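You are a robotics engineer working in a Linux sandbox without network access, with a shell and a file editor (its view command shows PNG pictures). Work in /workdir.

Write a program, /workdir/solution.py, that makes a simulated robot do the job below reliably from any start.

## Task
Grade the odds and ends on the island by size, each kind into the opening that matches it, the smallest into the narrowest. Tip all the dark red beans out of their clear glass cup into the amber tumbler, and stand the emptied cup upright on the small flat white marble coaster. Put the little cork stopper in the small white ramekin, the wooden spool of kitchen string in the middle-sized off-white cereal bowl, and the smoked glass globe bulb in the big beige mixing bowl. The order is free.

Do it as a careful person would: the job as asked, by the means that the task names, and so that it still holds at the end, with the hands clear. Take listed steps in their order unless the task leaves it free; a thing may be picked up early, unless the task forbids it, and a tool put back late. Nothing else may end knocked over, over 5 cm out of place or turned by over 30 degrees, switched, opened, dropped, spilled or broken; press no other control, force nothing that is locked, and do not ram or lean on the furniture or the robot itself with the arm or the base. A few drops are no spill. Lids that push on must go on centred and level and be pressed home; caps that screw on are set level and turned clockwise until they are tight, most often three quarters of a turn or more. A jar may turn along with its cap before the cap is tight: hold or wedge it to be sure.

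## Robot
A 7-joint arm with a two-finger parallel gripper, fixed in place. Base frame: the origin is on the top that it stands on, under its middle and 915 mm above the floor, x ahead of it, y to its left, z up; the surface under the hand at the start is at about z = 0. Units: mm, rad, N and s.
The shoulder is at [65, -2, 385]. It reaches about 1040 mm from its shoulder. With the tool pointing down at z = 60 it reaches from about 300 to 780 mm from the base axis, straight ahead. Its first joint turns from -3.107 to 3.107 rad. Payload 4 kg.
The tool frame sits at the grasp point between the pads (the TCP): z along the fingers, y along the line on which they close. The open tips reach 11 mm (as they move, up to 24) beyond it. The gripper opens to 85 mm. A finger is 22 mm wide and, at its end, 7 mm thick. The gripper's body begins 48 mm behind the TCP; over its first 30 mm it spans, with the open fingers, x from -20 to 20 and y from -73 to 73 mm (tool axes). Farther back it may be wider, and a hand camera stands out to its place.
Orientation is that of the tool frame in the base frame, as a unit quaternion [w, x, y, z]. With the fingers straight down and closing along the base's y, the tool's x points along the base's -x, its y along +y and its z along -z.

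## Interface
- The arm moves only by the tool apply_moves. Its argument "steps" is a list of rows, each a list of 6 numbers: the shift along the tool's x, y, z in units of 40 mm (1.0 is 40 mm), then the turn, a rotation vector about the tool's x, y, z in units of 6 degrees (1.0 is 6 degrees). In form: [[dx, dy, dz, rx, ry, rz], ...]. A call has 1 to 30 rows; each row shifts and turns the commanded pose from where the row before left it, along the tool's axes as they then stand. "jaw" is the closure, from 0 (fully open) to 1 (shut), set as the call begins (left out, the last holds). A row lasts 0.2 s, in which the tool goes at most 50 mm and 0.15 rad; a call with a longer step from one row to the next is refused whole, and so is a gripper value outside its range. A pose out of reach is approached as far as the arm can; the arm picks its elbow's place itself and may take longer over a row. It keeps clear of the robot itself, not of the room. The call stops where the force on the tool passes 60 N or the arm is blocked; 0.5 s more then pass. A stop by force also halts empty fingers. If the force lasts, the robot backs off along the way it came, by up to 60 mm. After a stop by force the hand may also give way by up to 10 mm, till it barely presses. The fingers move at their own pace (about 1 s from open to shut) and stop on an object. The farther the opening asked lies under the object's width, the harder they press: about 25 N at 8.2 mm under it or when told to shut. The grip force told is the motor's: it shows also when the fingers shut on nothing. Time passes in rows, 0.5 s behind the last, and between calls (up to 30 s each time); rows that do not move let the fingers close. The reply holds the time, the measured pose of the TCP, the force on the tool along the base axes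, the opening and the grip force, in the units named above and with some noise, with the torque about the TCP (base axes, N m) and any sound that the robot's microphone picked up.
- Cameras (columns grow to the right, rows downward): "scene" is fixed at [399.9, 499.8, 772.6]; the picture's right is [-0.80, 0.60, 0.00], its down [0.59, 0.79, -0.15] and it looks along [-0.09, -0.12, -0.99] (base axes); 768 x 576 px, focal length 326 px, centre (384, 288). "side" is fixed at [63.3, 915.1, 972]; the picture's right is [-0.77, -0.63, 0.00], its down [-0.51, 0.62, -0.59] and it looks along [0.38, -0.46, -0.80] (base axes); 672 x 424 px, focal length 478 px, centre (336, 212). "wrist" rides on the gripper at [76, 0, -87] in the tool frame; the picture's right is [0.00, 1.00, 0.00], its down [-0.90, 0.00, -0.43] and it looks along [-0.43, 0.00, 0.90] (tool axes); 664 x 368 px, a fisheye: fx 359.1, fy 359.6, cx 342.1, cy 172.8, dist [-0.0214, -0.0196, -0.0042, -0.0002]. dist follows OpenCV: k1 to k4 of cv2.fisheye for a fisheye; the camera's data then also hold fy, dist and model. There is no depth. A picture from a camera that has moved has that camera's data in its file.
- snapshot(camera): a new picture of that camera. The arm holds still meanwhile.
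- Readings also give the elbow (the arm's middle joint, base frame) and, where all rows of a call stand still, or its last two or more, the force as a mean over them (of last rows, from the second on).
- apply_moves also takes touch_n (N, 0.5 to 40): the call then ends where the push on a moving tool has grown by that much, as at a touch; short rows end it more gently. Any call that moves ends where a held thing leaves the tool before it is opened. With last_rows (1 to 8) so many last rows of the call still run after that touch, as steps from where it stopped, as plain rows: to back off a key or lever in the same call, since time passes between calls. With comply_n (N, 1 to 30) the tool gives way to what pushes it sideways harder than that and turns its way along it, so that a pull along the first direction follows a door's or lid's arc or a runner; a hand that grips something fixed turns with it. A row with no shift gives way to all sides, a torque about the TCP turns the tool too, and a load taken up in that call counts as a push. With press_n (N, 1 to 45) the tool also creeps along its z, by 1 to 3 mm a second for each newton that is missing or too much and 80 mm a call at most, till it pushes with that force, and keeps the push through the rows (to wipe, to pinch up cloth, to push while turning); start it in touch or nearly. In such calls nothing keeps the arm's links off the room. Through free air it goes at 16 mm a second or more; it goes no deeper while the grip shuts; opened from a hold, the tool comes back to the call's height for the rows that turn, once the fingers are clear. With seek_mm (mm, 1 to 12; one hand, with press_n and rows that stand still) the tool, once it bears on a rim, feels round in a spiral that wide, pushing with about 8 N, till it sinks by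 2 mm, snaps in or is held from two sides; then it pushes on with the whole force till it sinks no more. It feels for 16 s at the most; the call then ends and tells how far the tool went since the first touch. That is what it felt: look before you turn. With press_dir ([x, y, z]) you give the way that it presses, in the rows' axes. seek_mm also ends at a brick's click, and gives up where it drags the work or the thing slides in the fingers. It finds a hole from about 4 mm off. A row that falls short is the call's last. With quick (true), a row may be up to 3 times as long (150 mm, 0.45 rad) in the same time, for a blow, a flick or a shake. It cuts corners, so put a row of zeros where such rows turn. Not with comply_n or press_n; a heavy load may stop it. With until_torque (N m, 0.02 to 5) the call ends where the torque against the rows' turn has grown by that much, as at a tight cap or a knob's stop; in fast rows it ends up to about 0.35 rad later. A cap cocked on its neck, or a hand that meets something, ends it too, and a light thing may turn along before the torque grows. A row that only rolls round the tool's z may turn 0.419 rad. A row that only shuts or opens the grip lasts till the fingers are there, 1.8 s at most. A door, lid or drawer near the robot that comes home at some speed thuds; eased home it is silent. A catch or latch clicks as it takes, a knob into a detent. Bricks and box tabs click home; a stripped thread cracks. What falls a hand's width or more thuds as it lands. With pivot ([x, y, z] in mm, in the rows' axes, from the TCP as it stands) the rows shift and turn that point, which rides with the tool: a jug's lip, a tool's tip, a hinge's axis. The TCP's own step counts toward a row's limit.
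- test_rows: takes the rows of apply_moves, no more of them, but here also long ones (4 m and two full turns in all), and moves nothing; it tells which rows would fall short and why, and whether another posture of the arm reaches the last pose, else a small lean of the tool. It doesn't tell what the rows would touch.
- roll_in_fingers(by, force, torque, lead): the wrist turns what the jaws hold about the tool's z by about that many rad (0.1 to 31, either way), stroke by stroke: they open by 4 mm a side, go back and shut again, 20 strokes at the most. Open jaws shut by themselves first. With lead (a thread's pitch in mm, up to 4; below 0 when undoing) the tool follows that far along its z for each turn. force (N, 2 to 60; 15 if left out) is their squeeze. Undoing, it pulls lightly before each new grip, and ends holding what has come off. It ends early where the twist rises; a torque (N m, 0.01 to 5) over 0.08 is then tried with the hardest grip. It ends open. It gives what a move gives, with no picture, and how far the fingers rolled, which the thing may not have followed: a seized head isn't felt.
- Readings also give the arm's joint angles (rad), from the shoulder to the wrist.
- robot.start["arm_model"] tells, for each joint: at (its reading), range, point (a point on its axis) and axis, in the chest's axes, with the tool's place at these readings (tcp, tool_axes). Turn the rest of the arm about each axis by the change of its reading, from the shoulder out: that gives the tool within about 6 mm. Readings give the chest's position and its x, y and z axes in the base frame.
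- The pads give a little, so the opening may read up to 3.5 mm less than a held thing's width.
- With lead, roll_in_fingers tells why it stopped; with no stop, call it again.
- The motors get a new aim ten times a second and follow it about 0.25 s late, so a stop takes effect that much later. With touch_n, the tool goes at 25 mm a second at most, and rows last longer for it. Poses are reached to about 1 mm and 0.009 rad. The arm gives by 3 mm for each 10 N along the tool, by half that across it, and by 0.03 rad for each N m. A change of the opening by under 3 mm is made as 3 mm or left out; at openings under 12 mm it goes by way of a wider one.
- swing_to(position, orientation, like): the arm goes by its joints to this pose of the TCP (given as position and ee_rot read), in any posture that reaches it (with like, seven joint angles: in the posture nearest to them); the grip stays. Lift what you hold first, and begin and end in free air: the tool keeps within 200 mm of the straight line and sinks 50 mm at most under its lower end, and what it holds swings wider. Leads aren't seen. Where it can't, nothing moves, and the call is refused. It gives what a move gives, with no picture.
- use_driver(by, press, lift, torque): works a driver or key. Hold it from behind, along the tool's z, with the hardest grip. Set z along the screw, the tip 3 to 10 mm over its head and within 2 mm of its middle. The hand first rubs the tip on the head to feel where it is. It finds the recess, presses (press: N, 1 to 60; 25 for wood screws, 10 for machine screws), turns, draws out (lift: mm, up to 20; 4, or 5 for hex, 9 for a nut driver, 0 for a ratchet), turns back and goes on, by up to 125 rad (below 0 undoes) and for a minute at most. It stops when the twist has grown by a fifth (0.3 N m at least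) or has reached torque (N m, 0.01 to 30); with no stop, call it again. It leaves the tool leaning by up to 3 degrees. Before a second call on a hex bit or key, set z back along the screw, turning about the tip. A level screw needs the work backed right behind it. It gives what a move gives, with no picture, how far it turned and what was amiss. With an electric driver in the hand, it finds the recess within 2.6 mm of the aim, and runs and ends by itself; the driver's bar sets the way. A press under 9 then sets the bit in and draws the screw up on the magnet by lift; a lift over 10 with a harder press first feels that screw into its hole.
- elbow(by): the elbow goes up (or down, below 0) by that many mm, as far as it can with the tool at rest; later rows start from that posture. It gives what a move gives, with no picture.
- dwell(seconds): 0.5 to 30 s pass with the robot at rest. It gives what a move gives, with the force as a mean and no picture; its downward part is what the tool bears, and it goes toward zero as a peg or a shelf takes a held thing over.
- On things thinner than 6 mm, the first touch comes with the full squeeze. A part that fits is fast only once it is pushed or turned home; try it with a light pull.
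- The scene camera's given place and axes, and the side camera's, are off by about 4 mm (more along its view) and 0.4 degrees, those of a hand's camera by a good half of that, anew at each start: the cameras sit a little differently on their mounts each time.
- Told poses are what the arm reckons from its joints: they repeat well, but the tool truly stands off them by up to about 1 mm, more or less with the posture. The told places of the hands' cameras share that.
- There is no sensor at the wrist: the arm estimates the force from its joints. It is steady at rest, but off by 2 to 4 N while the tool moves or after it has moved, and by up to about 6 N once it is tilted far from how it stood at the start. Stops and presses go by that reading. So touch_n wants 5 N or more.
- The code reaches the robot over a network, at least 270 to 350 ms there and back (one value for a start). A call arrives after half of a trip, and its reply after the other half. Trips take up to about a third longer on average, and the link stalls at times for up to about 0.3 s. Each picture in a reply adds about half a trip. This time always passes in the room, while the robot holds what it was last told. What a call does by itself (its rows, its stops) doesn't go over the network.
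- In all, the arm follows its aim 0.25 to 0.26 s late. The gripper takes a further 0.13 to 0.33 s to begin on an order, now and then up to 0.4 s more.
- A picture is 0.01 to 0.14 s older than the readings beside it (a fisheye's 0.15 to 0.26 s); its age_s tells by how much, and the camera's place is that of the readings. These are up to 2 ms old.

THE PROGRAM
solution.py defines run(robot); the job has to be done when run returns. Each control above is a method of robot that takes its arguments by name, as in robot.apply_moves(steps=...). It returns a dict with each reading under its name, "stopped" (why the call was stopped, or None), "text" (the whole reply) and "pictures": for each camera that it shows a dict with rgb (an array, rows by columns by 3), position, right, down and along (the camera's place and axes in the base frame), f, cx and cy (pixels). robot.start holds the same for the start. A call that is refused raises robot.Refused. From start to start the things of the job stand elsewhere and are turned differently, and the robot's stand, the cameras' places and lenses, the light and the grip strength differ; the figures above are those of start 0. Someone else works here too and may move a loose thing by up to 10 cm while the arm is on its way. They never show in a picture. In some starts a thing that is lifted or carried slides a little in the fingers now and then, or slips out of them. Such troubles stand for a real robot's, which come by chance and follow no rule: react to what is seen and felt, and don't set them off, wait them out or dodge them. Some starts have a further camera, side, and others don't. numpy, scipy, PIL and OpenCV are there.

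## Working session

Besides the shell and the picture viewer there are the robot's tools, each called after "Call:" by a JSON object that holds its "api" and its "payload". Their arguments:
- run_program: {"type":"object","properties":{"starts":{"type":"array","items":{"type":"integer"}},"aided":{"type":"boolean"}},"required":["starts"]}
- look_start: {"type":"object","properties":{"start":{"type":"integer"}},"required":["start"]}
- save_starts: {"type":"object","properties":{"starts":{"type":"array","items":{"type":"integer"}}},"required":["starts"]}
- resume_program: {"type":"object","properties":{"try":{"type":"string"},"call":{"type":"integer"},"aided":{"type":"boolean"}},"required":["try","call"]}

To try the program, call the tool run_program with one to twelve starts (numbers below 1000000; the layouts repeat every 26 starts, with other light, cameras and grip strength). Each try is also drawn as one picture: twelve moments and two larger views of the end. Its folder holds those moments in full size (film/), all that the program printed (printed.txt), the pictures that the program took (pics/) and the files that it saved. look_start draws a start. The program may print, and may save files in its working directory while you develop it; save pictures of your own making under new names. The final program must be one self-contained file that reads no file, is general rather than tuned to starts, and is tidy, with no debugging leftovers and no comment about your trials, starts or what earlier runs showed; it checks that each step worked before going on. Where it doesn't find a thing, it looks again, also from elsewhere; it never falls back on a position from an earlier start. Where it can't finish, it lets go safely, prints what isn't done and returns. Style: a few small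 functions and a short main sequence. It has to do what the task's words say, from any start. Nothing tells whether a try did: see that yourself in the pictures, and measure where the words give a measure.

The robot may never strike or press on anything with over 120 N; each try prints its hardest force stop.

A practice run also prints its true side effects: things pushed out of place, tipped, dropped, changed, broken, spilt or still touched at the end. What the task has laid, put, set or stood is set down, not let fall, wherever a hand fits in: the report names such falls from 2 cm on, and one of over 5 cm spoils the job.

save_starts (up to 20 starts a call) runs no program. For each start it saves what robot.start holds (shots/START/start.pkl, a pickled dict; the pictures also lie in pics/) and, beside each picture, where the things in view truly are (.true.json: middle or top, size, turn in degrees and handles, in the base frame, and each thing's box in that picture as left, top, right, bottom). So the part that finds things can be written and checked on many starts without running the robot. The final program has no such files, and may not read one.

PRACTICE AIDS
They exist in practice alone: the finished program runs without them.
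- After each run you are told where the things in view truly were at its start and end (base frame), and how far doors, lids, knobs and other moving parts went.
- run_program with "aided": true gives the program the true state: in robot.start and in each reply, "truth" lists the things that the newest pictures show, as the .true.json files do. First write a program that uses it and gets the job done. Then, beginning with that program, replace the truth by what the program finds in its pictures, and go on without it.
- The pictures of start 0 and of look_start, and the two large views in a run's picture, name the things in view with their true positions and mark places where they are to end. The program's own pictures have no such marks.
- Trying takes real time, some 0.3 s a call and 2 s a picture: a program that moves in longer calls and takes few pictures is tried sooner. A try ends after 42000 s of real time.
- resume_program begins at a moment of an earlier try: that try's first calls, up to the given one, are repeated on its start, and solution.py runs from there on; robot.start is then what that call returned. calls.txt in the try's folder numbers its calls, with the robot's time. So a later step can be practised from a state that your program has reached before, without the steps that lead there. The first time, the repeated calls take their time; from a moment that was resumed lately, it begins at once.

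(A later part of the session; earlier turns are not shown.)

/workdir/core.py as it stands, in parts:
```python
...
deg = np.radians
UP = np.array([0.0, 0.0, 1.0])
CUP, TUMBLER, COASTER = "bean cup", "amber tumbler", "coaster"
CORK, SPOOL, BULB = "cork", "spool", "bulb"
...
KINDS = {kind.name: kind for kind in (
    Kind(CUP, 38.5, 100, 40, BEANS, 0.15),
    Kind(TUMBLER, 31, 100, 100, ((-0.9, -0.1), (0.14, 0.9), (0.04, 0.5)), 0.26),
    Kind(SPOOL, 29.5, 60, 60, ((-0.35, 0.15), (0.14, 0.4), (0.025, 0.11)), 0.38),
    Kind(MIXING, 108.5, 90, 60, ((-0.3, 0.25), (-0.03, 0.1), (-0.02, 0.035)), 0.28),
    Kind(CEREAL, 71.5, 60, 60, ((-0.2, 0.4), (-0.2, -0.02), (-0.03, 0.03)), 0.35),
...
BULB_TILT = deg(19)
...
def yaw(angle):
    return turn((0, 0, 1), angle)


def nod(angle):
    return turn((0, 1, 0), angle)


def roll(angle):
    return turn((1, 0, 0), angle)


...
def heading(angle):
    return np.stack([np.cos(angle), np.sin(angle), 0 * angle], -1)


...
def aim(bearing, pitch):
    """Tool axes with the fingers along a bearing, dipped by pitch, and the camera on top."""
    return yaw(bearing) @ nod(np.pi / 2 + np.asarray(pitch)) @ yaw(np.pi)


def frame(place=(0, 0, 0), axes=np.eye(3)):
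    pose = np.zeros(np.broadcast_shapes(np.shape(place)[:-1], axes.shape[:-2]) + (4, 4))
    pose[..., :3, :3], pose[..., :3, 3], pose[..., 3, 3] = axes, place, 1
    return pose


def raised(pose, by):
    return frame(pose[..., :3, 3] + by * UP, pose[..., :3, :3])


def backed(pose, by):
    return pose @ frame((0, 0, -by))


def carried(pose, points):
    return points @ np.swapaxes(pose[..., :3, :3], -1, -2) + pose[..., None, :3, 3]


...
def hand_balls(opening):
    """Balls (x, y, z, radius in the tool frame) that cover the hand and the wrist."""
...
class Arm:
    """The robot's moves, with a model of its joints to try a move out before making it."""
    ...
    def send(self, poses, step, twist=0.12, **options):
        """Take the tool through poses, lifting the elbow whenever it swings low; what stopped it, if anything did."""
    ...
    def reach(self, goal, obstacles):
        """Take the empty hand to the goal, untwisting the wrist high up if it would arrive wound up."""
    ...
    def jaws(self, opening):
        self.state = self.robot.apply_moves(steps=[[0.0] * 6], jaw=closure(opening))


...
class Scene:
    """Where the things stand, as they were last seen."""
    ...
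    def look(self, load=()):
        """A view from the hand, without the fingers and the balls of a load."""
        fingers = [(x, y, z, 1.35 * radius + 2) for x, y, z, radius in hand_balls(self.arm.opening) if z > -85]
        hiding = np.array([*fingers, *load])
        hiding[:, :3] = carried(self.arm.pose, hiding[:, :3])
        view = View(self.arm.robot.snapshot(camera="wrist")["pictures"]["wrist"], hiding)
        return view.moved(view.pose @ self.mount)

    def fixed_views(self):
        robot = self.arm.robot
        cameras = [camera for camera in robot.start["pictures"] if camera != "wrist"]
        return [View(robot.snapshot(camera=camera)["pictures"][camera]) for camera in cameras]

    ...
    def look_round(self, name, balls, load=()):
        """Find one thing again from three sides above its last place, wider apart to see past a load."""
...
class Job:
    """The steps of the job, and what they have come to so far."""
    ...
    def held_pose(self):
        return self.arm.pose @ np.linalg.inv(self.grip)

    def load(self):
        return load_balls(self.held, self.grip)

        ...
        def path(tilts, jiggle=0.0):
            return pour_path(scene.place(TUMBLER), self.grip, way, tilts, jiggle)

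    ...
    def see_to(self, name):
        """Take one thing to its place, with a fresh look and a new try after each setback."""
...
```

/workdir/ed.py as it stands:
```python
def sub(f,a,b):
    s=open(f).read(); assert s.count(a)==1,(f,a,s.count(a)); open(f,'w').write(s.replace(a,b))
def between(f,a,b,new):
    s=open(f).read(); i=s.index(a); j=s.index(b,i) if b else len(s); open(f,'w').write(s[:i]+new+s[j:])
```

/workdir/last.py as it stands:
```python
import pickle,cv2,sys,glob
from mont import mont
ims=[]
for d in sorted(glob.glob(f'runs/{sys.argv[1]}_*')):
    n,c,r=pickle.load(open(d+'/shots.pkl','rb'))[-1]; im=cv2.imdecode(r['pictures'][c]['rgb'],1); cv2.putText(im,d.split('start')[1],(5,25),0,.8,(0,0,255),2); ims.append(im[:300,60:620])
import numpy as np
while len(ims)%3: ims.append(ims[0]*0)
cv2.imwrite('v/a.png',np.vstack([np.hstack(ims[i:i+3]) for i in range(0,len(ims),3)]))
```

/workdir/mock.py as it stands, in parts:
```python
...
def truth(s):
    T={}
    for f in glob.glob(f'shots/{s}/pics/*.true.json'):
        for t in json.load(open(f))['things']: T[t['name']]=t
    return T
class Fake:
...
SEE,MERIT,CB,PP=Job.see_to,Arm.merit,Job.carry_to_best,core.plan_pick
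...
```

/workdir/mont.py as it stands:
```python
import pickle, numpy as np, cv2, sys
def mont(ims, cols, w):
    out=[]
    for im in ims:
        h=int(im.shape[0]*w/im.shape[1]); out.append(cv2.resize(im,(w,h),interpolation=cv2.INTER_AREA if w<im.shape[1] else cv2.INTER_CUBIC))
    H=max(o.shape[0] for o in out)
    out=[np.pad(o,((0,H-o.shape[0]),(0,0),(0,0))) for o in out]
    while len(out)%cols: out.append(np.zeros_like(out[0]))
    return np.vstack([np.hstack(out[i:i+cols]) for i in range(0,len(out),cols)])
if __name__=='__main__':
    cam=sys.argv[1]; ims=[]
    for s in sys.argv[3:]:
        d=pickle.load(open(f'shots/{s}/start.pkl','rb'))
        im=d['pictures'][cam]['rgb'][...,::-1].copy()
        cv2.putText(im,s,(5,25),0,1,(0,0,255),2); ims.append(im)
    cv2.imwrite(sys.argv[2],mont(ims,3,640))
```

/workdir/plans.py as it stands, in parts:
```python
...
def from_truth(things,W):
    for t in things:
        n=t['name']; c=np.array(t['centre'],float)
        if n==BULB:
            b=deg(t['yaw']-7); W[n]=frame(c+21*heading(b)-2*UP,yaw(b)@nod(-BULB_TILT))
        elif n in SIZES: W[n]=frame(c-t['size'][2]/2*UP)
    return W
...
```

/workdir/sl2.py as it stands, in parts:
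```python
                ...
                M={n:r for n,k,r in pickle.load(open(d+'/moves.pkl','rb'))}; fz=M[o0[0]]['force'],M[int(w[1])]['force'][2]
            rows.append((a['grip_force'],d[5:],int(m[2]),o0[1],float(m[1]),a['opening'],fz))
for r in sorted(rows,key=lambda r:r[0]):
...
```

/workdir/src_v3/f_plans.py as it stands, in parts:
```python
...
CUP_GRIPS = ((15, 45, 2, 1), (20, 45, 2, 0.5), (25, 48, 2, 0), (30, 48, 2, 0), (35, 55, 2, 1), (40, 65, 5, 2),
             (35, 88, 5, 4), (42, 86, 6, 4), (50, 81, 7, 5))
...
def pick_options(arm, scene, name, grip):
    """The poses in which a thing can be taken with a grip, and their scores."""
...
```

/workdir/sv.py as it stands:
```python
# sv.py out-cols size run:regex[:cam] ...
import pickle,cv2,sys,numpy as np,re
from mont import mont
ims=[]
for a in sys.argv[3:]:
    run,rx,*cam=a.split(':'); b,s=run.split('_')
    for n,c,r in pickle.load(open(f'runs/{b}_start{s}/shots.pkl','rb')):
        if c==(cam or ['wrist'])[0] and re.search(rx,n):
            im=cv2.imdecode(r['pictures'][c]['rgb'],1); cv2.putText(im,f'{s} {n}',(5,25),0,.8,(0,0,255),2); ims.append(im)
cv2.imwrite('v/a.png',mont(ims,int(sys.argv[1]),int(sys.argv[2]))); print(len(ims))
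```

Call:
{"api": "run_program", "payload": {"starts": [182,174,175,179,181,171,169,172], "aided": true}}

```text
start 182: the program ran to its end; ended at 426 s after 179 calls; force stops 0; side effects: none; picture: runs/033_start182/film.png
truly, at the start (base frame, mm): bean cup middle [564.0, 460.0, 50.0], turned 105.0 degrees; amber tumbler middle [653.0, 524.0, 50.0], turned 32.0 degrees; marble coaster middle [736.0, 665.0, 4.0], turned 172.0 degrees; cork stopper middle [692.0, 386.0, 17.0], turned 163.0 degrees; ramekin middle [642.0, 239.0, 20.0], turned -39.0 degrees; kitchen string spool middle [521.0, 313.0, 30.0], turned 18.0 degrees; cereal bowl middle [483.0, 61.0, 30.0], turned 140.0 degrees; smoked globe bulb middle [262.0, 648.0, 44.0], turned -32.0 degrees; mixing bowl middle [326.0, 229.0, 45.0], turned -117.0 degrees; slotted wooden block middle [70.0, 352.0, 85.0], turned -42.0 degrees
truly, at the end (base frame, mm): bean cup middle [735.0, 667.0, 58.0], turned 122.0 degrees; amber tumbler middle [653.0, 524.0, 50.0], turned 32.0 degrees; marble coaster middle [736.0, 665.0, 4.0], turned 172.0 degrees; cork stopper middle [642.0, 240.0, 24.0], turned 163.0 degrees; ramekin middle [642.0, 239.0, 20.0], turned -39.0 degrees; kitchen string spool middle [483.0, 61.0, 37.0], turned -8.0 degrees; cereal bowl middle [483.0, 61.0, 30.0], turned 140.0 degrees; smoked globe bulb middle [348.0, 234.0, 53.0], turned 38.0 degrees; mixing bowl middle [326.0, 229.0, 45.0], turned -117.0 degrees
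truly, parts that move: baking cabinet right drawer slides from 0 (shut) to 460 (open) mm: 0 at the start, 0 to 0 on the way, 0 at the end

start 174: the program ran to its end; ended at 465 s after 182 calls; force stops 0; side effects: none; picture: runs/033_start174/film.png
truly, at the start (base frame, mm): bean cup middle [674.0, 637.0, 50.0], turned -98.0 degrees; amber tumbler middle [865.0, 359.0, 50.0], turned 37.0 degrees; marble coaster middle [781.0, 536.0, 4.0], turned 53.0 degrees; cork stopper middle [646.0, 420.0, 17.0], turned -59.0 degrees; ramekin middle [567.0, 465.0, 20.0], turned 132.0 degrees; kitchen string spool middle [464.0, 729.0, 30.0], turned -40.0 degrees; cereal bowl middle [510.0, 64.0, 30.0], turned -14.0 degrees; smoked globe bulb middle [334.0, 668.0, 44.0], turned -36.0 degrees; mixing bowl middle [377.0, 292.0, 45.0], turned 44.0 degrees; slotted wooden block middle [126.0, 383.0, 85.0], turned -45.0 degrees
truly, at the end (base frame, mm): bean cup middle [783.0, 538.0, 58.0], turned -86.0 degrees; amber tumbler middle [865.0, 359.0, 50.0], turned 37.0 degrees; marble coaster middle [781.0, 536.0, 4.0], turned 53.0 degrees; cork stopper middle [566.0, 464.0, 24.0], turned 16.0 degrees; ramekin middle [567.0, 465.0, 20.0], turned 132.0 degrees; kitchen string spool middle [511.0, 64.0, 37.0], turned -58.0 degrees; cereal bowl middle [510.0, 64.0, 30.0], turned -14.0 degrees; smoked globe bulb middle [388.0, 297.0, 51.0], turned 46.0 degrees; mixing bowl middle [377.0, 292.0, 45.0], turned 44.0 degrees
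truly, parts that move: baking cabinet right drawer slides from 0 (shut) to 460 (open) mm: 0 at the start, 0 to 0 on the way, 0 at the end

start 175: the program ran to its end; ended at 346 s after 132 calls; force stops 0; side effects: none; picture: runs/033_start175/film.png
truly, at the start (base frame, mm): bean cup middle [571.0, 291.0, 50.0], turned -126.0 degrees; amber tumbler middle [792.0, 171.0, 50.0], turned -138.0 degrees; marble coaster middle [878.0, 465.0, 4.0], turned -78.0 degrees; cork stopper middle [770.0, 236.0, 17.0], turned 144.0 degrees; ramekin middle [642.0, 129.0, 20.0], turned 160.0 degrees; kitchen string spool middle [466.0, 480.0, 30.0], turned -9.0 degrees; cereal bowl middle [464.0, 38.0, 30.0], turned -38.0 degrees; smoked globe bulb middle [358.0, 590.0, 44.0], turned -41.0 degrees; mixing bowl middle [349.0, 243.0, 45.0], turned -50.0 degrees; slotted wooden block middle [126.0, 325.0, 85.0], turned -50.0 degrees
truly, at the end (base frame, mm): bean cup middle [879.0, 467.0, 58.0], turned 179.0 degrees; amber tumbler middle [792.0, 171.0, 50.0], turned -138.0 degrees; marble coaster middle [878.0, 465.0, 4.0], turned -78.0 degrees; cork stopper middle [643.0, 129.0, 24.0], turned -161.0 degrees; ramekin middle [642.0, 129.0, 20.0], turned 160.0 degrees; kitchen string spool middle [463.0, 38.0, 37.0], turned -54.0 degrees; cereal bowl middle [464.0, 38.0, 30.0], turned -38.0 degrees; smoked globe bulb middle [364.0, 240.0, 51.0], turned 44.0 degrees; mixing bowl middle [349.0, 243.0, 45.0], turned -50.0 degrees
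truly, parts that move: baking cabinet right drawer slides from 0 (shut) to 460 (open) mm: 0 at the start, 0 to 0 on the way, 0 at the end

start 179: the program ran to its end; ended at 1011 s after 447 calls; force stops 0; side effects: globe bulb was dropped, not set down; smoked globe bulb was let fall 12 cm into its place; picture: runs/033_start179/film.png
truly, at the start (base frame, mm): bean cup middle [501.0, 388.0, 50.0], turned 110.0 degrees; amber tumbler middle [823.0, 320.0, 50.0], turned 58.0 degrees; marble coaster middle [662.0, 464.0, 4.0], turned -44.0 degrees; cork stopper middle [501.0, 245.0, 17.0], turned -40.0 degrees; ramekin middle [623.0, 198.0, 20.0], turned 12.0 degrees; kitchen string spool middle [492.0, 650.0, 30.0], turned -18.0 degrees; cereal bowl middle [451.0, 135.0, 30.0], turned -39.0 degrees; smoked globe bulb middle [321.0, 651.0, 44.0], turned -37.0 degrees; mixing bowl middle [334.0, 304.0, 45.0], turned -47.0 degrees; slotted wooden block middle [106.0, 371.0, 85.0], turned -47.0 degrees
truly, at the end (base frame, mm): bean cup middle [662.0, 465.0, 58.0], turned 78.0 degrees; amber tumbler middle [823.0, 320.0, 50.0], turned 58.0 degrees; marble coaster middle [662.0, 464.0, 4.0], turned -44.0 degrees; cork stopper middle [623.0, 198.0, 24.0], turned -50.0 degrees; ramekin middle [623.0, 198.0, 20.0], turned 12.0 degrees; kitchen string spool middle [452.0, 135.0, 37.0], turned -49.0 degrees; cereal bowl middle [451.0, 135.0, 30.0], turned -39.0 degrees; smoked globe bulb middle [353.0, 786.0, 44.0], turned -106.0 degrees; mixing bowl middle [334.0, 304.0, 45.0], turned -47.0 degrees

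start 181: the program ran to its end; ended at 398 s after 164 calls; force stops 0; side effects: none; picture: runs/033_start181/film.png
truly, at the start (base frame, mm): bean cup middle [746.0, -220.0, 50.0], turned 19.0 degrees; amber tumbler middle [709.0, -349.0, 50.0], turned 130.0 degrees; marble coaster middle [879.0, -127.0, 4.0], turned 93.0 degrees; cork stopper middle [629.0, -64.0, 17.0], turned 163.0 degrees; ramekin middle [451.0, -365.0, 20.0], turned -98.0 degrees; kitchen string spool middle [748.0, 15.0, 30.0], turned -42.0 degrees; cereal bowl middle [259.0, -338.0, 30.0], turned -96.0 degrees; smoked globe bulb middle [619.0, 144.0, 44.0], turned -84.0 degrees; mixing bowl middle [373.0, -101.0, 45.0], turned -94.0 degrees; slotted wooden block middle [268.0, 112.0, 85.0], turned -94.0 degrees
truly, at the end (base frame, mm): bean cup middle [883.0, -128.0, 58.0], turned 44.0 degrees; amber tumbler middle [709.0, -349.0, 50.0], turned 130.0 degrees; marble coaster middle [879.0, -127.0, 4.0], turned 93.0 degrees; cork stopper middle [450.0, -365.0, 24.0], turned 127.0 degrees; ramekin middle [451.0, -365.0, 20.0], turned -98.0 degrees; kitchen string spool middle [258.0, -339.0, 35.0], turned 30.0 degrees; cereal bowl middle [259.0, -338.0, 30.0], turned -96.0 degrees; smoked globe bulb middle [387.0, -117.0, 53.0], turned -26.0 degrees; mixing bowl middle [373.0, -101.0, 45.0], turned -94.0 degrees
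truly, parts that move: baking cabinet right drawer slides from 0 (shut) to 460 (open) mm: 0 at the start, 0 to 0 on the way, 0 at the end

start 171: the program ran to its end; ended at 328 s after 131 calls; force stops 0; side effects: none; picture: runs/033_start171/film.png
truly, at the start (base frame, mm): bean cup middle [704.0, 455.0, 50.0], turned -148.0 degrees; amber tumbler middle [624.0, 324.0, 50.0], turned 53.0 degrees; marble coaster middle [748.0, 257.0, 4.0], turned -162.0 degrees; cork stopper middle [579.0, 422.0, 17.0], turned 59.0 degrees; ramekin middle [489.0, 173.0, 20.0], turned 43.0 degrees; kitchen string spool middle [366.0, 474.0, 30.0], turned 111.0 degrees; cereal bowl middle [462.0, -8.0, 30.0], turned -112.0 degrees; smoked globe bulb middle [276.0, 619.0, 44.0], turned -31.0 degrees; mixing bowl middle [323.0, 275.0, 45.0], turned -41.0 degrees; slotted wooden block middle [90.0, 319.0, 85.0], turned -41.0 degrees
truly, at the end (base frame, mm): bean cup middle [749.0, 257.0, 58.0], turned -69.0 degrees; amber tumbler middle [624.0, 324.0, 50.0], turned 53.0 degrees; marble coaster middle [748.0, 257.0, 4.0], turned -162.0 degrees; cork stopper middle [489.0, 174.0, 24.0], turned 102.0 degrees; ramekin middle [489.0, 173.0, 20.0], turned 43.0 degrees; kitchen string spool middle [461.0, -9.0, 37.0], turned 53.0 degrees; cereal bowl middle [462.0, -8.0, 30.0], turned -112.0 degrees; smoked globe bulb middle [337.0, 275.0, 51.0], turned 45.0 degrees; mixing bowl middle [323.0, 275.0, 45.0], turned -41.0 degrees
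truly, parts that move: baking cabinet right drawer slides from 0 (shut) to 460 (open) mm: 0 at the start, 0 to 0 on the way, 0 at the end

start 169: the program ran to its end; ended at 308 s after 125 calls; force stops 0; side effects: none; picture: runs/033_start169/film.png
truly, at the start (base frame, mm): bean cup middle [522.0, 633.0, 50.0], turned -137.0 degrees; amber tumbler middle [733.0, 228.0, 50.0], turned -49.0 degrees; marble coaster middle [603.0, 500.0, 4.0], turned -86.0 degrees; cork stopper middle [618.0, 244.0, 17.0], turned -126.0 degrees; ramekin middle [612.0, 100.0, 20.0], turned 125.0 degrees; kitchen string spool middle [501.0, 422.0, 30.0], turned 93.0 degrees; cereal bowl middle [492.0, 24.0, 30.0], turned 41.0 degrees; smoked globe bulb middle [340.0, 594.0, 44.0], turned -37.0 degrees; mixing bowl middle [354.0, 164.0, 45.0], turned 40.0 degrees; slotted wooden block middle [123.0, 316.0, 85.0], turned -47.0 degrees
truly, at the end (base frame, mm): bean cup middle [602.0, 500.0, 58.0], turned -149.0 degrees; amber tumbler middle [733.0, 228.0, 50.0], turned -49.0 degrees; marble coaster middle [603.0, 500.0, 4.0], turned -86.0 degrees; cork stopper middle [612.0, 100.0, 24.0], turned -160.0 degrees; ramekin middle [612.0, 100.0, 20.0], turned 125.0 degrees; kitchen string spool middle [491.0, 24.0, 37.0], turned 53.0 degrees; cereal bowl middle [492.0, 24.0, 30.0], turned 41.0 degrees; smoked globe bulb middle [363.0, 151.0, 51.0], turned 34.0 degrees; mixing bowl middle [354.0, 164.0, 45.0], turned 40.0 degrees
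truly, parts that move: baking cabinet right drawer slides from 0 (shut) to 460 (open) mm: 0 at the start, 0 to 0 on the way, 0 at the end

start 172: the program ran to its end; ended at 324 s after 131 calls; force stops 0; side effects: none; picture: runs/033_start172/film.png
truly, at the start (base frame, mm): bean cup middle [622.0, 412.0, 50.0], turned 127.0 degrees; amber tumbler middle [723.0, 230.0, 50.0], turned 113.0 degrees; marble coaster middle [722.0, 484.0, 4.0], turned -33.0 degrees; cork stopper middle [479.0, 397.0, 17.0], turned 103.0 degrees; ramekin middle [519.0, 214.0, 20.0], turned -138.0 degrees; kitchen string spool middle [339.0, 467.0, 30.0], turned 56.0 degrees; cereal bowl middle [391.0, -2.0, 30.0], turned -48.0 degrees; smoked globe bulb middle [296.0, 610.0, 44.0], turned -38.0 degrees; mixing bowl middle [300.0, 262.0, 45.0], turned -48.0 degrees; slotted wooden block middle [74.0, 336.0, 85.0], turned -48.0 degrees
truly, at the end (base frame, mm): bean cup middle [722.0, 484.0, 58.0], turned 126.0 degrees; amber tumbler middle [723.0, 230.0, 50.0], turned 113.0 degrees; marble coaster middle [722.0, 484.0, 4.0], turned -33.0 degrees; cork stopper middle [519.0, 214.0, 24.0], turned 85.0 degrees; ramekin middle [519.0, 214.0, 20.0], turned -138.0 degrees; kitchen string spool middle [391.0, -3.0, 37.0], turned -4.0 degrees; cereal bowl middle [391.0, -2.0, 30.0], turned -48.0 degrees; smoked globe bulb middle [322.0, 269.0, 53.0], turned 39.0 degrees; mixing bowl middle [300.0, 262.0, 45.0], turned -48.0 degrees
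truly, parts that move: baking cabinet right drawer slides from 0 (shut) to 460 (open) mm: 0 at the start, 0 to 0 on the way, 0 at the end
```

```bash
cd /workdir; python lg.py 033; python last.py 033
```

```text
Traceback (most recent call last):
  File "/workdir/lg.py", line 13, in <module>
    elif w[0]=='picked': out[-1]+='>'+re.search(r' ([\d.]+) pitch (\d+)',l).expand(r'\1@\2')
                                      ^^^^^^^^^^^^^^^^^^^^^^^^^^^^^^^^^^^^^^^^^^^^
AttributeError: 'NoneType' object has no attribute 'expand'
```

View /workdir/v/a.png

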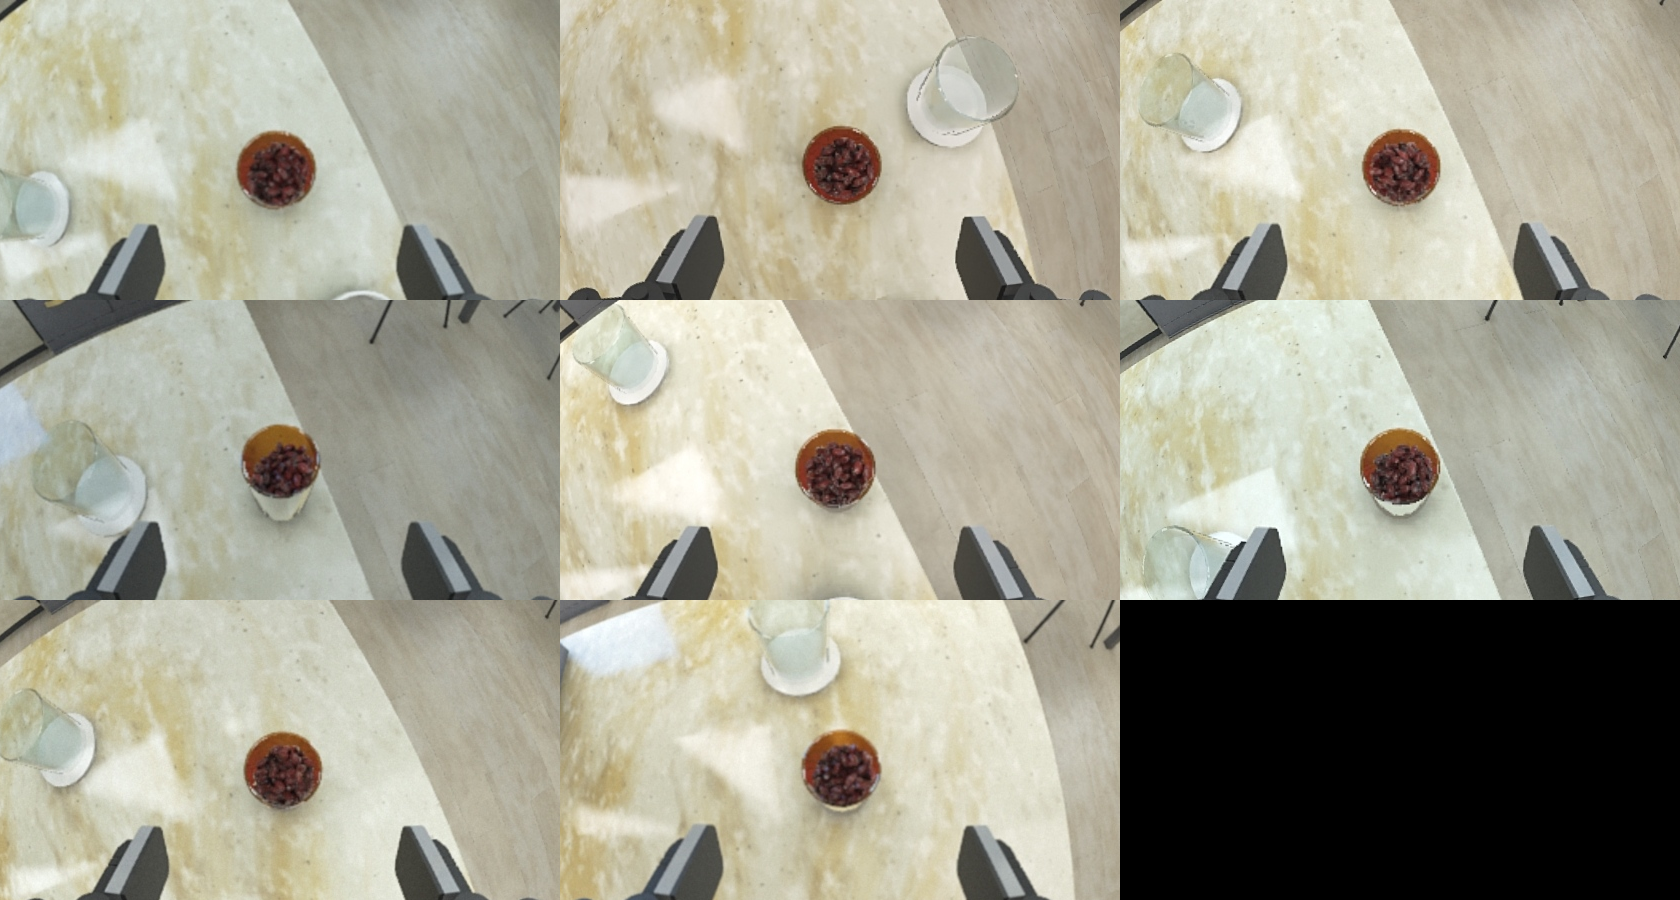

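```bash
cd /workdir; sed -i 's/pitch (\\d+)/pitch (-?\\d+)/' lg.py; sed -i 's/-j.origin\[2,2\]/-min(1,(j.origin@j.grip)[2,2])*.99999/' dev.py; python lg.py 033 | sed 's/@-[0-9]*//g'
```

```text
169 S9:3 76.4>76.4 t2/76.4 bulb✓23 59.7>59.7 t-0/59.7 spool✓1 24.0>24.0 t1/24.0 cork✓0 74.0>74.0 rim[-0.0, 0.0, 0.0] P rim[-0.0, -0.0, 0.0] t1/74.0 bean✓1 «elbow 407 []» «STRAYS [(31, -171, 92)] side -42 [2. 1. 2.]» «end 307.4 949»
171 S9:3 73.6>73.6 t2/70.5 bulb✓29 59.3>59.3 t0/59.3 spool✓1 23.9>23.9 t1/23.9 cork✓1 74.9>74.9 rim[-0.0, -0.0, 0.0] rim[0.0, -0.0, 0.0] P t0/74.1 bean✓1 «elbow 408 []» «STRAYS [(100, -175, 238)] side -42 [ 1. -0.  1.]» «end 327.6 1033»
172 S9:3 72.0>72.0 t1/71.6 bulb✓40 60.0>60.0 t0/60.0 spool✓1 24.0>24.0 t1/24.0 cork✓0 74.0>74.0 P rim[0.0, -0.0, 0.0] t1/74.0 bean✓0 «elbow 370 []» «STRAYS [(-74, 191, 150)] side 65 [-3. -1. -0.]» «end 323.2 998»
174 «FORCED» S9:3 ok 36 bulb 5 ok 38 bulb 5 72.8>72.8 t-3/68.4 bulb✓29 58.9>58.9 t-2/57.6 spool✓1 24.0>24.0 t0/24.0 cork✓1 77.2>76.8 rim[-1.7, -1.2, -30.0] «bean cup: the cup has slid too far in the fingers to be tipped» 76.8 «bean cup: the bean cup is not where it was» S6:2 74.0>74.0 rim[0.0, -0.0, 0.0] P rim[7.6, -0.1, 4.9] t5/73.6 bean✓3 «elbow 353 []» «STRAYS [] side -65 [ 6.  4. -4.]» «end 464.1 1338»
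175 S9:4 75.5>75.5 t4/72.5 bulb✓29 58.0>58.0 t0/58.0 spool✓1 24.0>24.0 t0/24.0 cork✓1 74.5>74.5 rim[0.0, -0.0, 0.0] P t2/74.0 bean✓2 «elbow 370 []» «STRAYS [(-59, -142, 94)] side -65 [2. 4. 1.]» «end 345.5 1057»
179 S9:2 73.2 «STOP 43 stopped in row 7: the held thing left the tool; the commanded pose is now the measured one [308.3, 664.9, 163.8] [0.9, 0.9, 0.1]» «bulb: a move was cut short (stopped in row 7: the held thing left the tool; the commanded pose is now the measured one)» 0.0 S9:3 «bulb: there is no room to handle the bulb» S9:2 «bulb: there is no room to handle the bulb» S9:2 «bulb: there is no room to handle the bulb» S9:3 round 189 bulb 5 «bulb: there is no room to handle the bulb» S9:4 57.5>57.5 t6/55.6 spool✓1 23.9>23.9 t2/23.9 cork✓0 74.1>74.1 rim[-0.0, -0.0, 0.0] rim[-0.0, 0.0, 0.0] rim[0.0, 0.0, 0.0] P rim[0.0, 0.0, 0.0] t-7/73.2 bean✓1 «bulb: there is no room to handle the bulb» S7:2 «bulb: there is no room to handle the bulb» S7:2 «bulb: there is no room to handle the bulb» S7:3 «bulb: there is no room to handle the bulb» S7:2 «bulb: there is no room to handle the bulb» «not done: the bulb is not in its place (mixing bowl)» «elbow 346 []» «STRAYS [] side -78 [ 4.  2. -2.]» «end 1010.2 2750»
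181 S9:2 73.3>73.3 t2/72.9 bulb✓38 59.9 «STOP 57 stopped in row 6: the held thing left the tool; the commanded pose is now the measured one [746.9, 13.4, 148.9] [0.3, -1.3, -1.1]» «spool: a move was cut short (stopped in row 6: the held thing left the tool; the commanded pose is now the measured one)» 0.0 S8:2 55.5>55.5 t9/55.1 spool✓1 24.1>24.1 t0/24.1 cork✓1 74.7>74.7 rim[0.0, -0.0, 0.0] P t3/74.7 bean✓4 «elbow 400 []» «STRAYS [] side -42 [-2.  5.  0.]» «end 397.7 1208»
182 «FORCED» S9:5 74.5>74.5 t1/74.5 bulb✓39 57.6>57.6 t1/57.6 spool✓0 24.1>24.1 t1/24.1 cork✓1 «MOVED bean cup [564.0, 460.0, 50.0] [568.0, 461.0, 50.0] 0 tcp [563.0, 457.7, 55.9]» 77.0>77.0 rim[4.3, -1.2, -30.0] «bean cup: the cup has slid too far in the fingers to be tipped» 77.0 «bean cup: the bean cup is not where it was» S6:1 «MOVED bean cup [565.0, 460.0, 50.0] [569.0, 461.0, 50.0] 0 tcp [563.4, 457.3, 55.7]» 74.9>74.9 P t1/74.9 bean✓2 «elbow 374 []» «STRAYS [] side -52 [-1.  3.  1.]» «end 425.2 1243»
```

View /workdir/runs/033_start179/film.png

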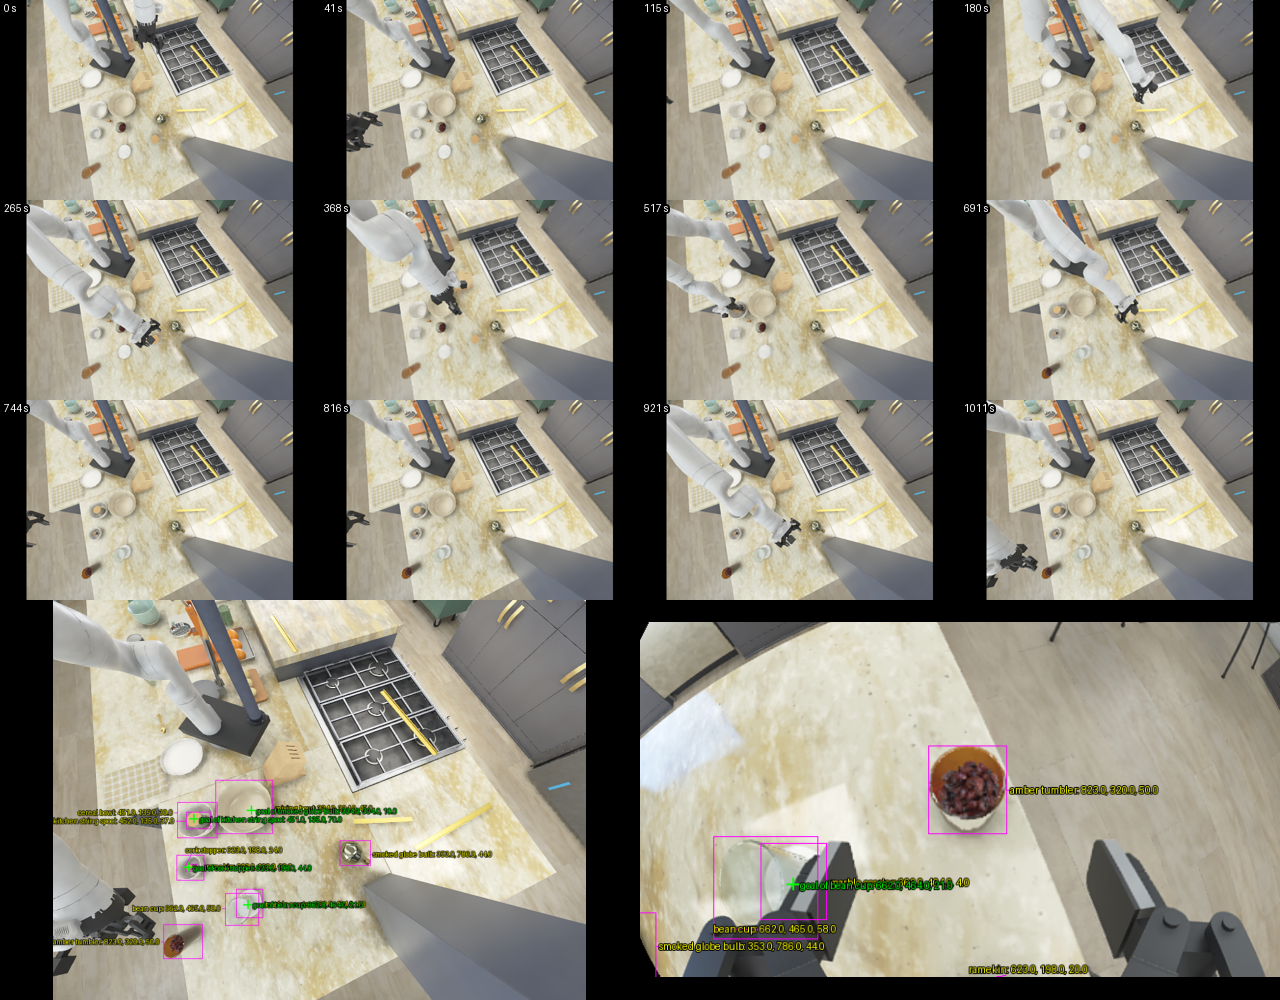

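```bash
cd /workdir && python - <<'E'
from ed import *
between('src/f_plans.py','def grips(name, lying):','def pick_options','''def bulb_grips():
    """The globe is wider than the jaws: hold it by its shoulder, or else pinch it short of its widest part."""
    ways = []
    for lean, tip in itertools.product((-6, 2, 10, 18), range(-20, 21, 4)):
        grip = frame((-40, 0, 0), roll(deg(tip)) @ aim(0, deg(90 + lean)))
        lying = frame(KINDS[BULB].height * UP, nod(-BULB_TILT)) @ grip
        corners = carried(lying, np.array([(x, y, 0) for x in (-11, 11) for y in (-47, 47)]))
        depth = min((corners[:, 2].min() - 3) / -lying[2, 2], 13)
        if depth > 4:
            ways.append((backed(grip, 18 - depth), (13 - depth) / 2 + abs(lean - 2) / 8))
    for lean, tip in itertools.product(range(-20, 61, 20), range(-45, 46, 15)):
        ways.append((backed(frame(axes=roll(deg(tip)) @ aim(0, deg(90 + lean))), 33), 18 + abs(lean) / 10))
    return ways + [(grip @ frame(axes=yaw(np.pi)), cost + 4) for grip, cost in ways]


def grips(name, lying):
    """Ways to hold a thing: the tool's pose in the thing's axes, and what that way costs."""
    if name == BULB:
        return bulb_grips()
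    if name == CUP:
        return [(frame((-short, 0, height), aim(0, deg(pitch))), cost) for pitch, height, short, cost in CUP_GRIPS]
    height, back = (23, 11) if name == CORK else (40, 0)
    return [(backed(frame((height - 5 * lying) * UP, aim(0, deg(pitch))), back), abs(pitch - 75) / 10)
            for pitch in range(50 if lying else 40, 91, 10)]


''')
E
python build.py; cat > e37.py <<'E'
from mock import *
R=Fake(23); a=Arm(R); sc=Scene(a); W=from_truth(truth(23).values(),{}); W.pop('block',0); sc.poses=W
for rad in(600,700,780,850,920,980):
    out=[]
    for rel in range(0,360,30):
        sc.poses[BULB]=frame(a.foot+rad*heading(deg(75))+42*UP,yaw(deg(75+rel))@nod(-BULB_TILT)); t=time.time()
        try:
            g,goal=PP(a,sc,BULB,False,True); out.append(f"{'P' if abs(np.linalg.norm(g[:3,3])-33)<.01 else 's'}{'f' if g[1,1]<0 else ''}{np.degrees(np.arcsin(-g[0,2])):.0f}/{pick_options(a,sc,BULB,g)[1].max():.0f}")
        except Setback: out.append('--')
    print(rad,*out,round(time.time()-t,1))
E
python e37.py; sed -n 43,49p runs/033_start179/calls.txt
```

```text
600 sf18/22 sf18/22 sf18/22 sf10/18 sf18/17 sf18/17 sf18/16 sf18/17 sf18/17 sf10/18 sf18/22 sf18/22 2.8
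700 sf18/22 sf18/22 sf18/22 sf10/17 sf18/16 sf18/16 Pf20/21 sf18/16 sf18/16 sf10/17 sf18/22 sf18/22 2.6
780 sf10/22 sf18/19 sf18/21 sf18/20 sf18/15 Pf20/22 Pf40/22 Pf20/22 sf18/15 sf18/20 sf18/21 sf18/19 2.6
850 sf2/19 sf2/20 sf10/17 Pf-0/22 Pf-0/18 Pf40/21 Pf40/14 Pf40/21 Pf-0/18 Pf-0/22 sf10/17 sf2/20 2.8
920 Pf-20/22 sf-6/15 Pf-0/19 Pf-0/19 Pf20/19 Pf40/20 -- Pf40/20 Pf20/19 Pf-0/19 Pf-0/19 sf-6/15 2.8
980 -- -- Pf-20/14 -- -- -- -- -- -- -- Pf-20/14 -- 2.8
43 99.8 s apply_moves
44 100.9 s apply_moves
45 103.3 s apply_moves
46 105.5 s apply_moves
47 105.9 s snapshot
48 106.5 s snapshot
49 107.1 s snapshot
```

Call:
{"api": "save_starts", "payload": {"starts": [179]}}

```text
shots/179: start.pkl, pics/000_scene.true.json, pics/000_wrist.true.json, pics/000_side.true.json
```

```bash
cd /workdir && python - <<'E'
from ed import *
sub('src/f_plans.py',"range(-20, 61, 20), range(-45, 46, 15)","range(-20, 81, 20), range(-60, 61, 20)")
E
python build.py; sed -i "s/g\[1,1\]<0/g[1,1]>0/; s/for rad in(600,700,780,850,920,980)/for rad in(850,920,980,1030)/" e37.py; python e37.py; python -c "
import pickle; s=pickle.load(open('shots/179/start.pkl','rb')); print(s['arm_model']['range'])"
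cat > solution.py <<'E'
import sys,pickle
sys.path.insert(0,'/workdir')
import dev,core
def hook(spy):
    def go(robot):
        j=core.Job(robot); j.see_to(core.BULB); j.scene.poses.pop(core.TUMBLER)
    core.run=go
    f=core.Job.check_hold
    def ch(j): j.scene.look(); j.scene.fixed_views(); t=spy.T[core.BULB]; print(' hold',j.arm.opening,t['centre'],t['yaw'],t['tilt'],j.held_pose()[:3,3]); f(j)
    core.Job.check_hold=ch
def run(robot):
    st=pickle.load(open('/workdir/shots/179/start.pkl','rb'))
    for k in('arm_model','chest position','pictures'): robot.start[k]=st[k]
    dev.run(robot,hook)
E
```

```text
850 s2/19 s2/20 s10/17 P-0/21 P20/22 P20/15 P40/9 P20/15 P20/22 P-0/21 s10/17 s2/20 3.1
920 P-20/22 s-6/15 P-0/21 P-0/21 P20/15 P40/20 -- P40/20 P20/15 P-0/21 P-0/21 s-6/15 3.0
980 -- P-20/6 P-20/15 P20/13 P40/14 -- -- -- P40/14 P20/13 P-20/15 P-20/6 3.0
1030 -- -- -- -- -- -- -- -- -- -- -- -- 3.0
[[-3.05433, 3.05433], [-2.19911, 2.19911], [-3.05433, 3.05433], [0.03491, 2.53073], [-3.05433, 3.05433], [-2.04204, 2.04204], [-3.05433, 3.05433]]
```

Call:
{"api": "resume_program", "payload": {"try": "033_start179", "call": 46, "aided": true}}

```text
start 179: the program ran to its end; ended at 551 s after 195 calls; force stops 0; side effects: none; picture: runs/035_start179/film.png
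truly, at the start (base frame, mm): bean cup middle [501.0, 388.0, 50.0], turned 110.0 degrees; amber tumbler middle [823.0, 320.0, 50.0], turned 58.0 degrees; marble coaster middle [662.0, 464.0, 4.0], turned -44.0 degrees; cork stopper middle [501.0, 245.0, 17.0], turned -40.0 degrees; ramekin middle [623.0, 198.0, 20.0], turned 12.0 degrees; kitchen string spool middle [492.0, 650.0, 30.0], turned -18.0 degrees; cereal bowl middle [451.0, 135.0, 30.0], turned -39.0 degrees; smoked globe bulb middle [321.0, 651.0, 44.0], turned -37.0 degrees; mixing bowl middle [334.0, 304.0, 45.0], turned -47.0 degrees; slotted wooden block middle [106.0, 371.0, 85.0], turned -47.0 degrees
truly, at the end (base frame, mm): bean cup middle [501.0, 388.0, 50.0], turned 110.0 degrees; amber tumbler middle [823.0, 320.0, 50.0], turned 58.0 degrees; marble coaster middle [662.0, 464.0, 4.0], turned -44.0 degrees; cork stopper middle [501.0, 245.0, 17.0], turned -40.0 degrees; ramekin middle [623.0, 198.0, 20.0], turned 12.0 degrees; kitchen string spool middle [492.0, 650.0, 30.0], turned -18.0 degrees; cereal bowl middle [451.0, 135.0, 30.0], turned -39.0 degrees; smoked globe bulb middle [341.0, 322.0, 47.0], turned -21.0 degrees; mixing bowl middle [334.0, 304.0, 45.0], turned -47.0 degrees; slotted wooden block middle [106.0, 371.0, 85.0], turned -47.0 degrees
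```

```bash
cd /workdir && cut -c1-190 runs/034_start179/log.txt
```

```text
cut: runs/034_start179/log.txt: No such file or directory
```

```bash
cd /workdir && ls -d runs/03[45]*; grep -v ^survey runs/035_start179/log.txt | cut -c1-190; python sv.py 4 420 '035_179:pick|ch[0-9]'
```

```text
runs/035_start179
 round 35 bulb 0
bulb: the bulb is not where it was
 jaws 40 85 85.3
 round 75 bulb 4
 ok 78 bulb 4
 ok 80 bulb 4
  MOVED bulb [353.0, 786.0, 44.0] [358.0, 793.0, 46.0] 18 tcp [330.5, 755.6, 75.5]
 jaws 82 0 70.4
  STOP 83 stopped in row 3: the held thing left the tool; the commanded pose is now the measured one [330.6, 754.1, 109.9] [0.7, 0.5, -0.5]
bulb: a move was cut short (stopped in row 3: the held thing left the tool; the commanded pose is now the measured one)
 jaws 84 0 0.0
 jaws 87 85 85.3
 round 122 bulb 5
  REFUSED swing_to it found no way there; nothing moved
bulb: the bulb is not where it was
 jaws 132 85 85.3
 round 167 bulb 4
 ok 172 bulb 4
 ok 174 bulb 4
 jaws 176 0 73.6
 hold 73.6 [367.0, 787.0, 176.0] -113.0 29 [357.8 764.9 170.6]
picked 180 bulb 73.6 pitch 62 [ 1.3  1.2 -0.1  0.6 -2.6 -1.1 -0.2]
 hold 70.4 [339.0, 308.0, 161.0] -24.0 42 [360.9 299.8 168.9]
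 ok 186 mixing bowl 1
 hold 70.4 [340.0, 307.0, 52.0] -24.0 43 [362.1 298.8  60.2]
 touch 192 [ 0.5 -0.2 10.2] 70.4
 jaws 193 85 85.3
 area 195 3138
placed 195 bulb 550.5 63 27
elbow 468 []
end 550.5 1286
9
```

View /workdir/v/a.png

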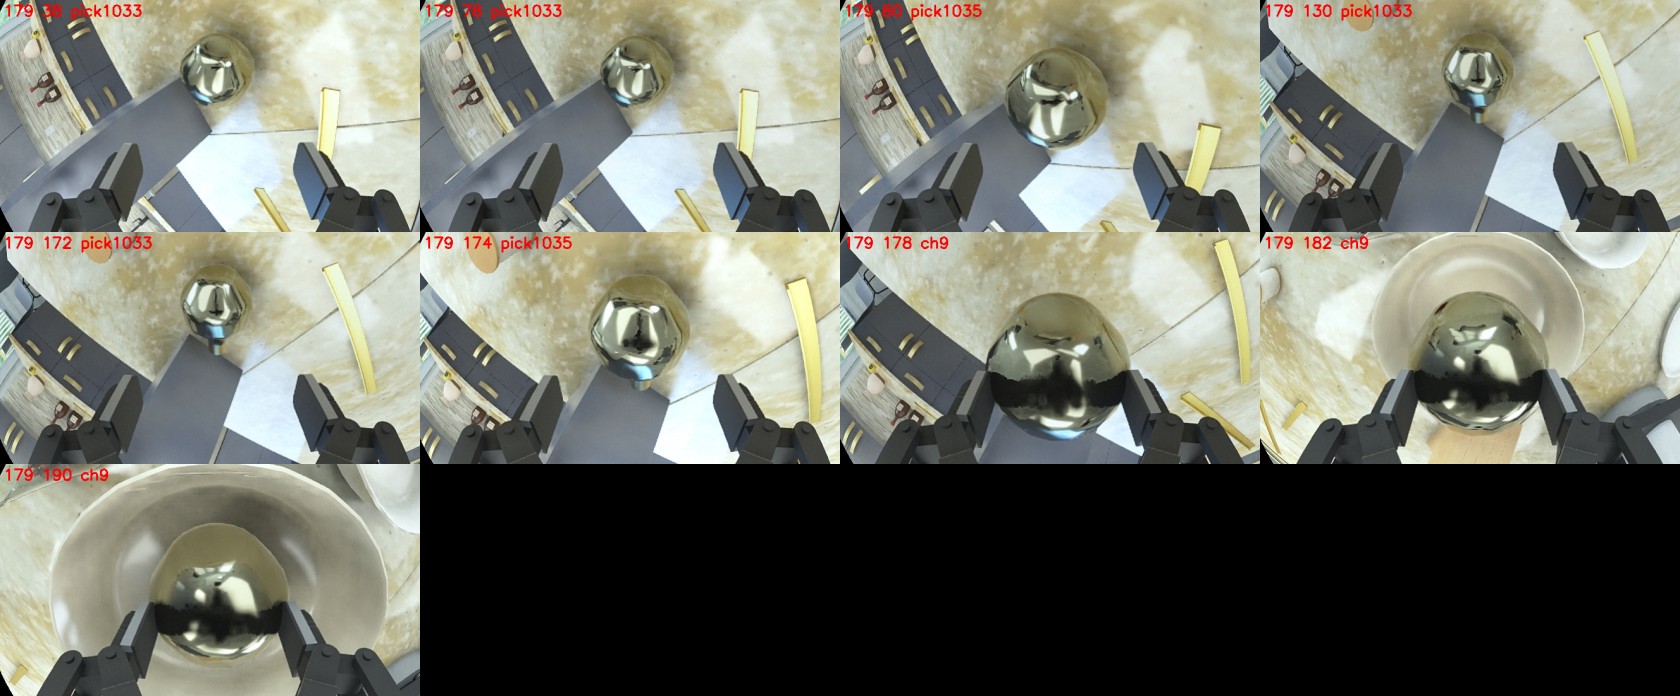

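```bash
cd /workdir && cat > solution.py <<'E'
import sys,pickle
sys.path.insert(0,'/workdir')
from core import *
def run(robot):
    a=Arm(robot)
    def bulb():
        r=robot.snapshot(camera='wrist'); t=[t for t in r['truth'] if 'bulb' in t['name']]
        return t[0]
    t=[t for t in robot.start['truth'] if 'bulb' in t['name']][0]
    sc=Scene(a); sc.poses[BULB]=frame(np.array(t['centre'])+18*heading(deg(t['yaw']+3)))
    for lean,tip,back in((0,0,28),(0,0,24),(0,0,20),(20,0,24),(40,0,24),(60,0,24),(0,40,24)):
        sc.look_round(BULB,hand_balls(85)); B=sc.poses[BULB]
        opts=[B@backed(frame(axes=roll(deg(s*max(tip,15)))@aim(0,deg(90+lean))),back) for s in(-1,1)]; G=max(opts,key=lambda g:g[:2,2]@g[:2,3])
        a.reach(backed(G,100),[]); t0=bulb(); a.send(backed(G,30),30); s=a.send(G,8,touch_n=8); e=(np.linalg.inv(G)@a.pose)[:3,3]; f=a.state['force']; a.jaws(0); o=a.opening; P=a.pose
        s2=a.send(raised(P,40),20); t1=bulb()
        print(lean,tip,back,bool(s),e.round(),f,'open',o,a.opening,a.state['grip_force'],s2 and s2[:40],np.subtract(t1['centre'],t0['centre']),t0['tilt'],t1['tilt'])
        a.send(raised(P,2),10); a.jaws(85); a.send(backed(a.pose,100),30)
E
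```

```text
(no output)
```

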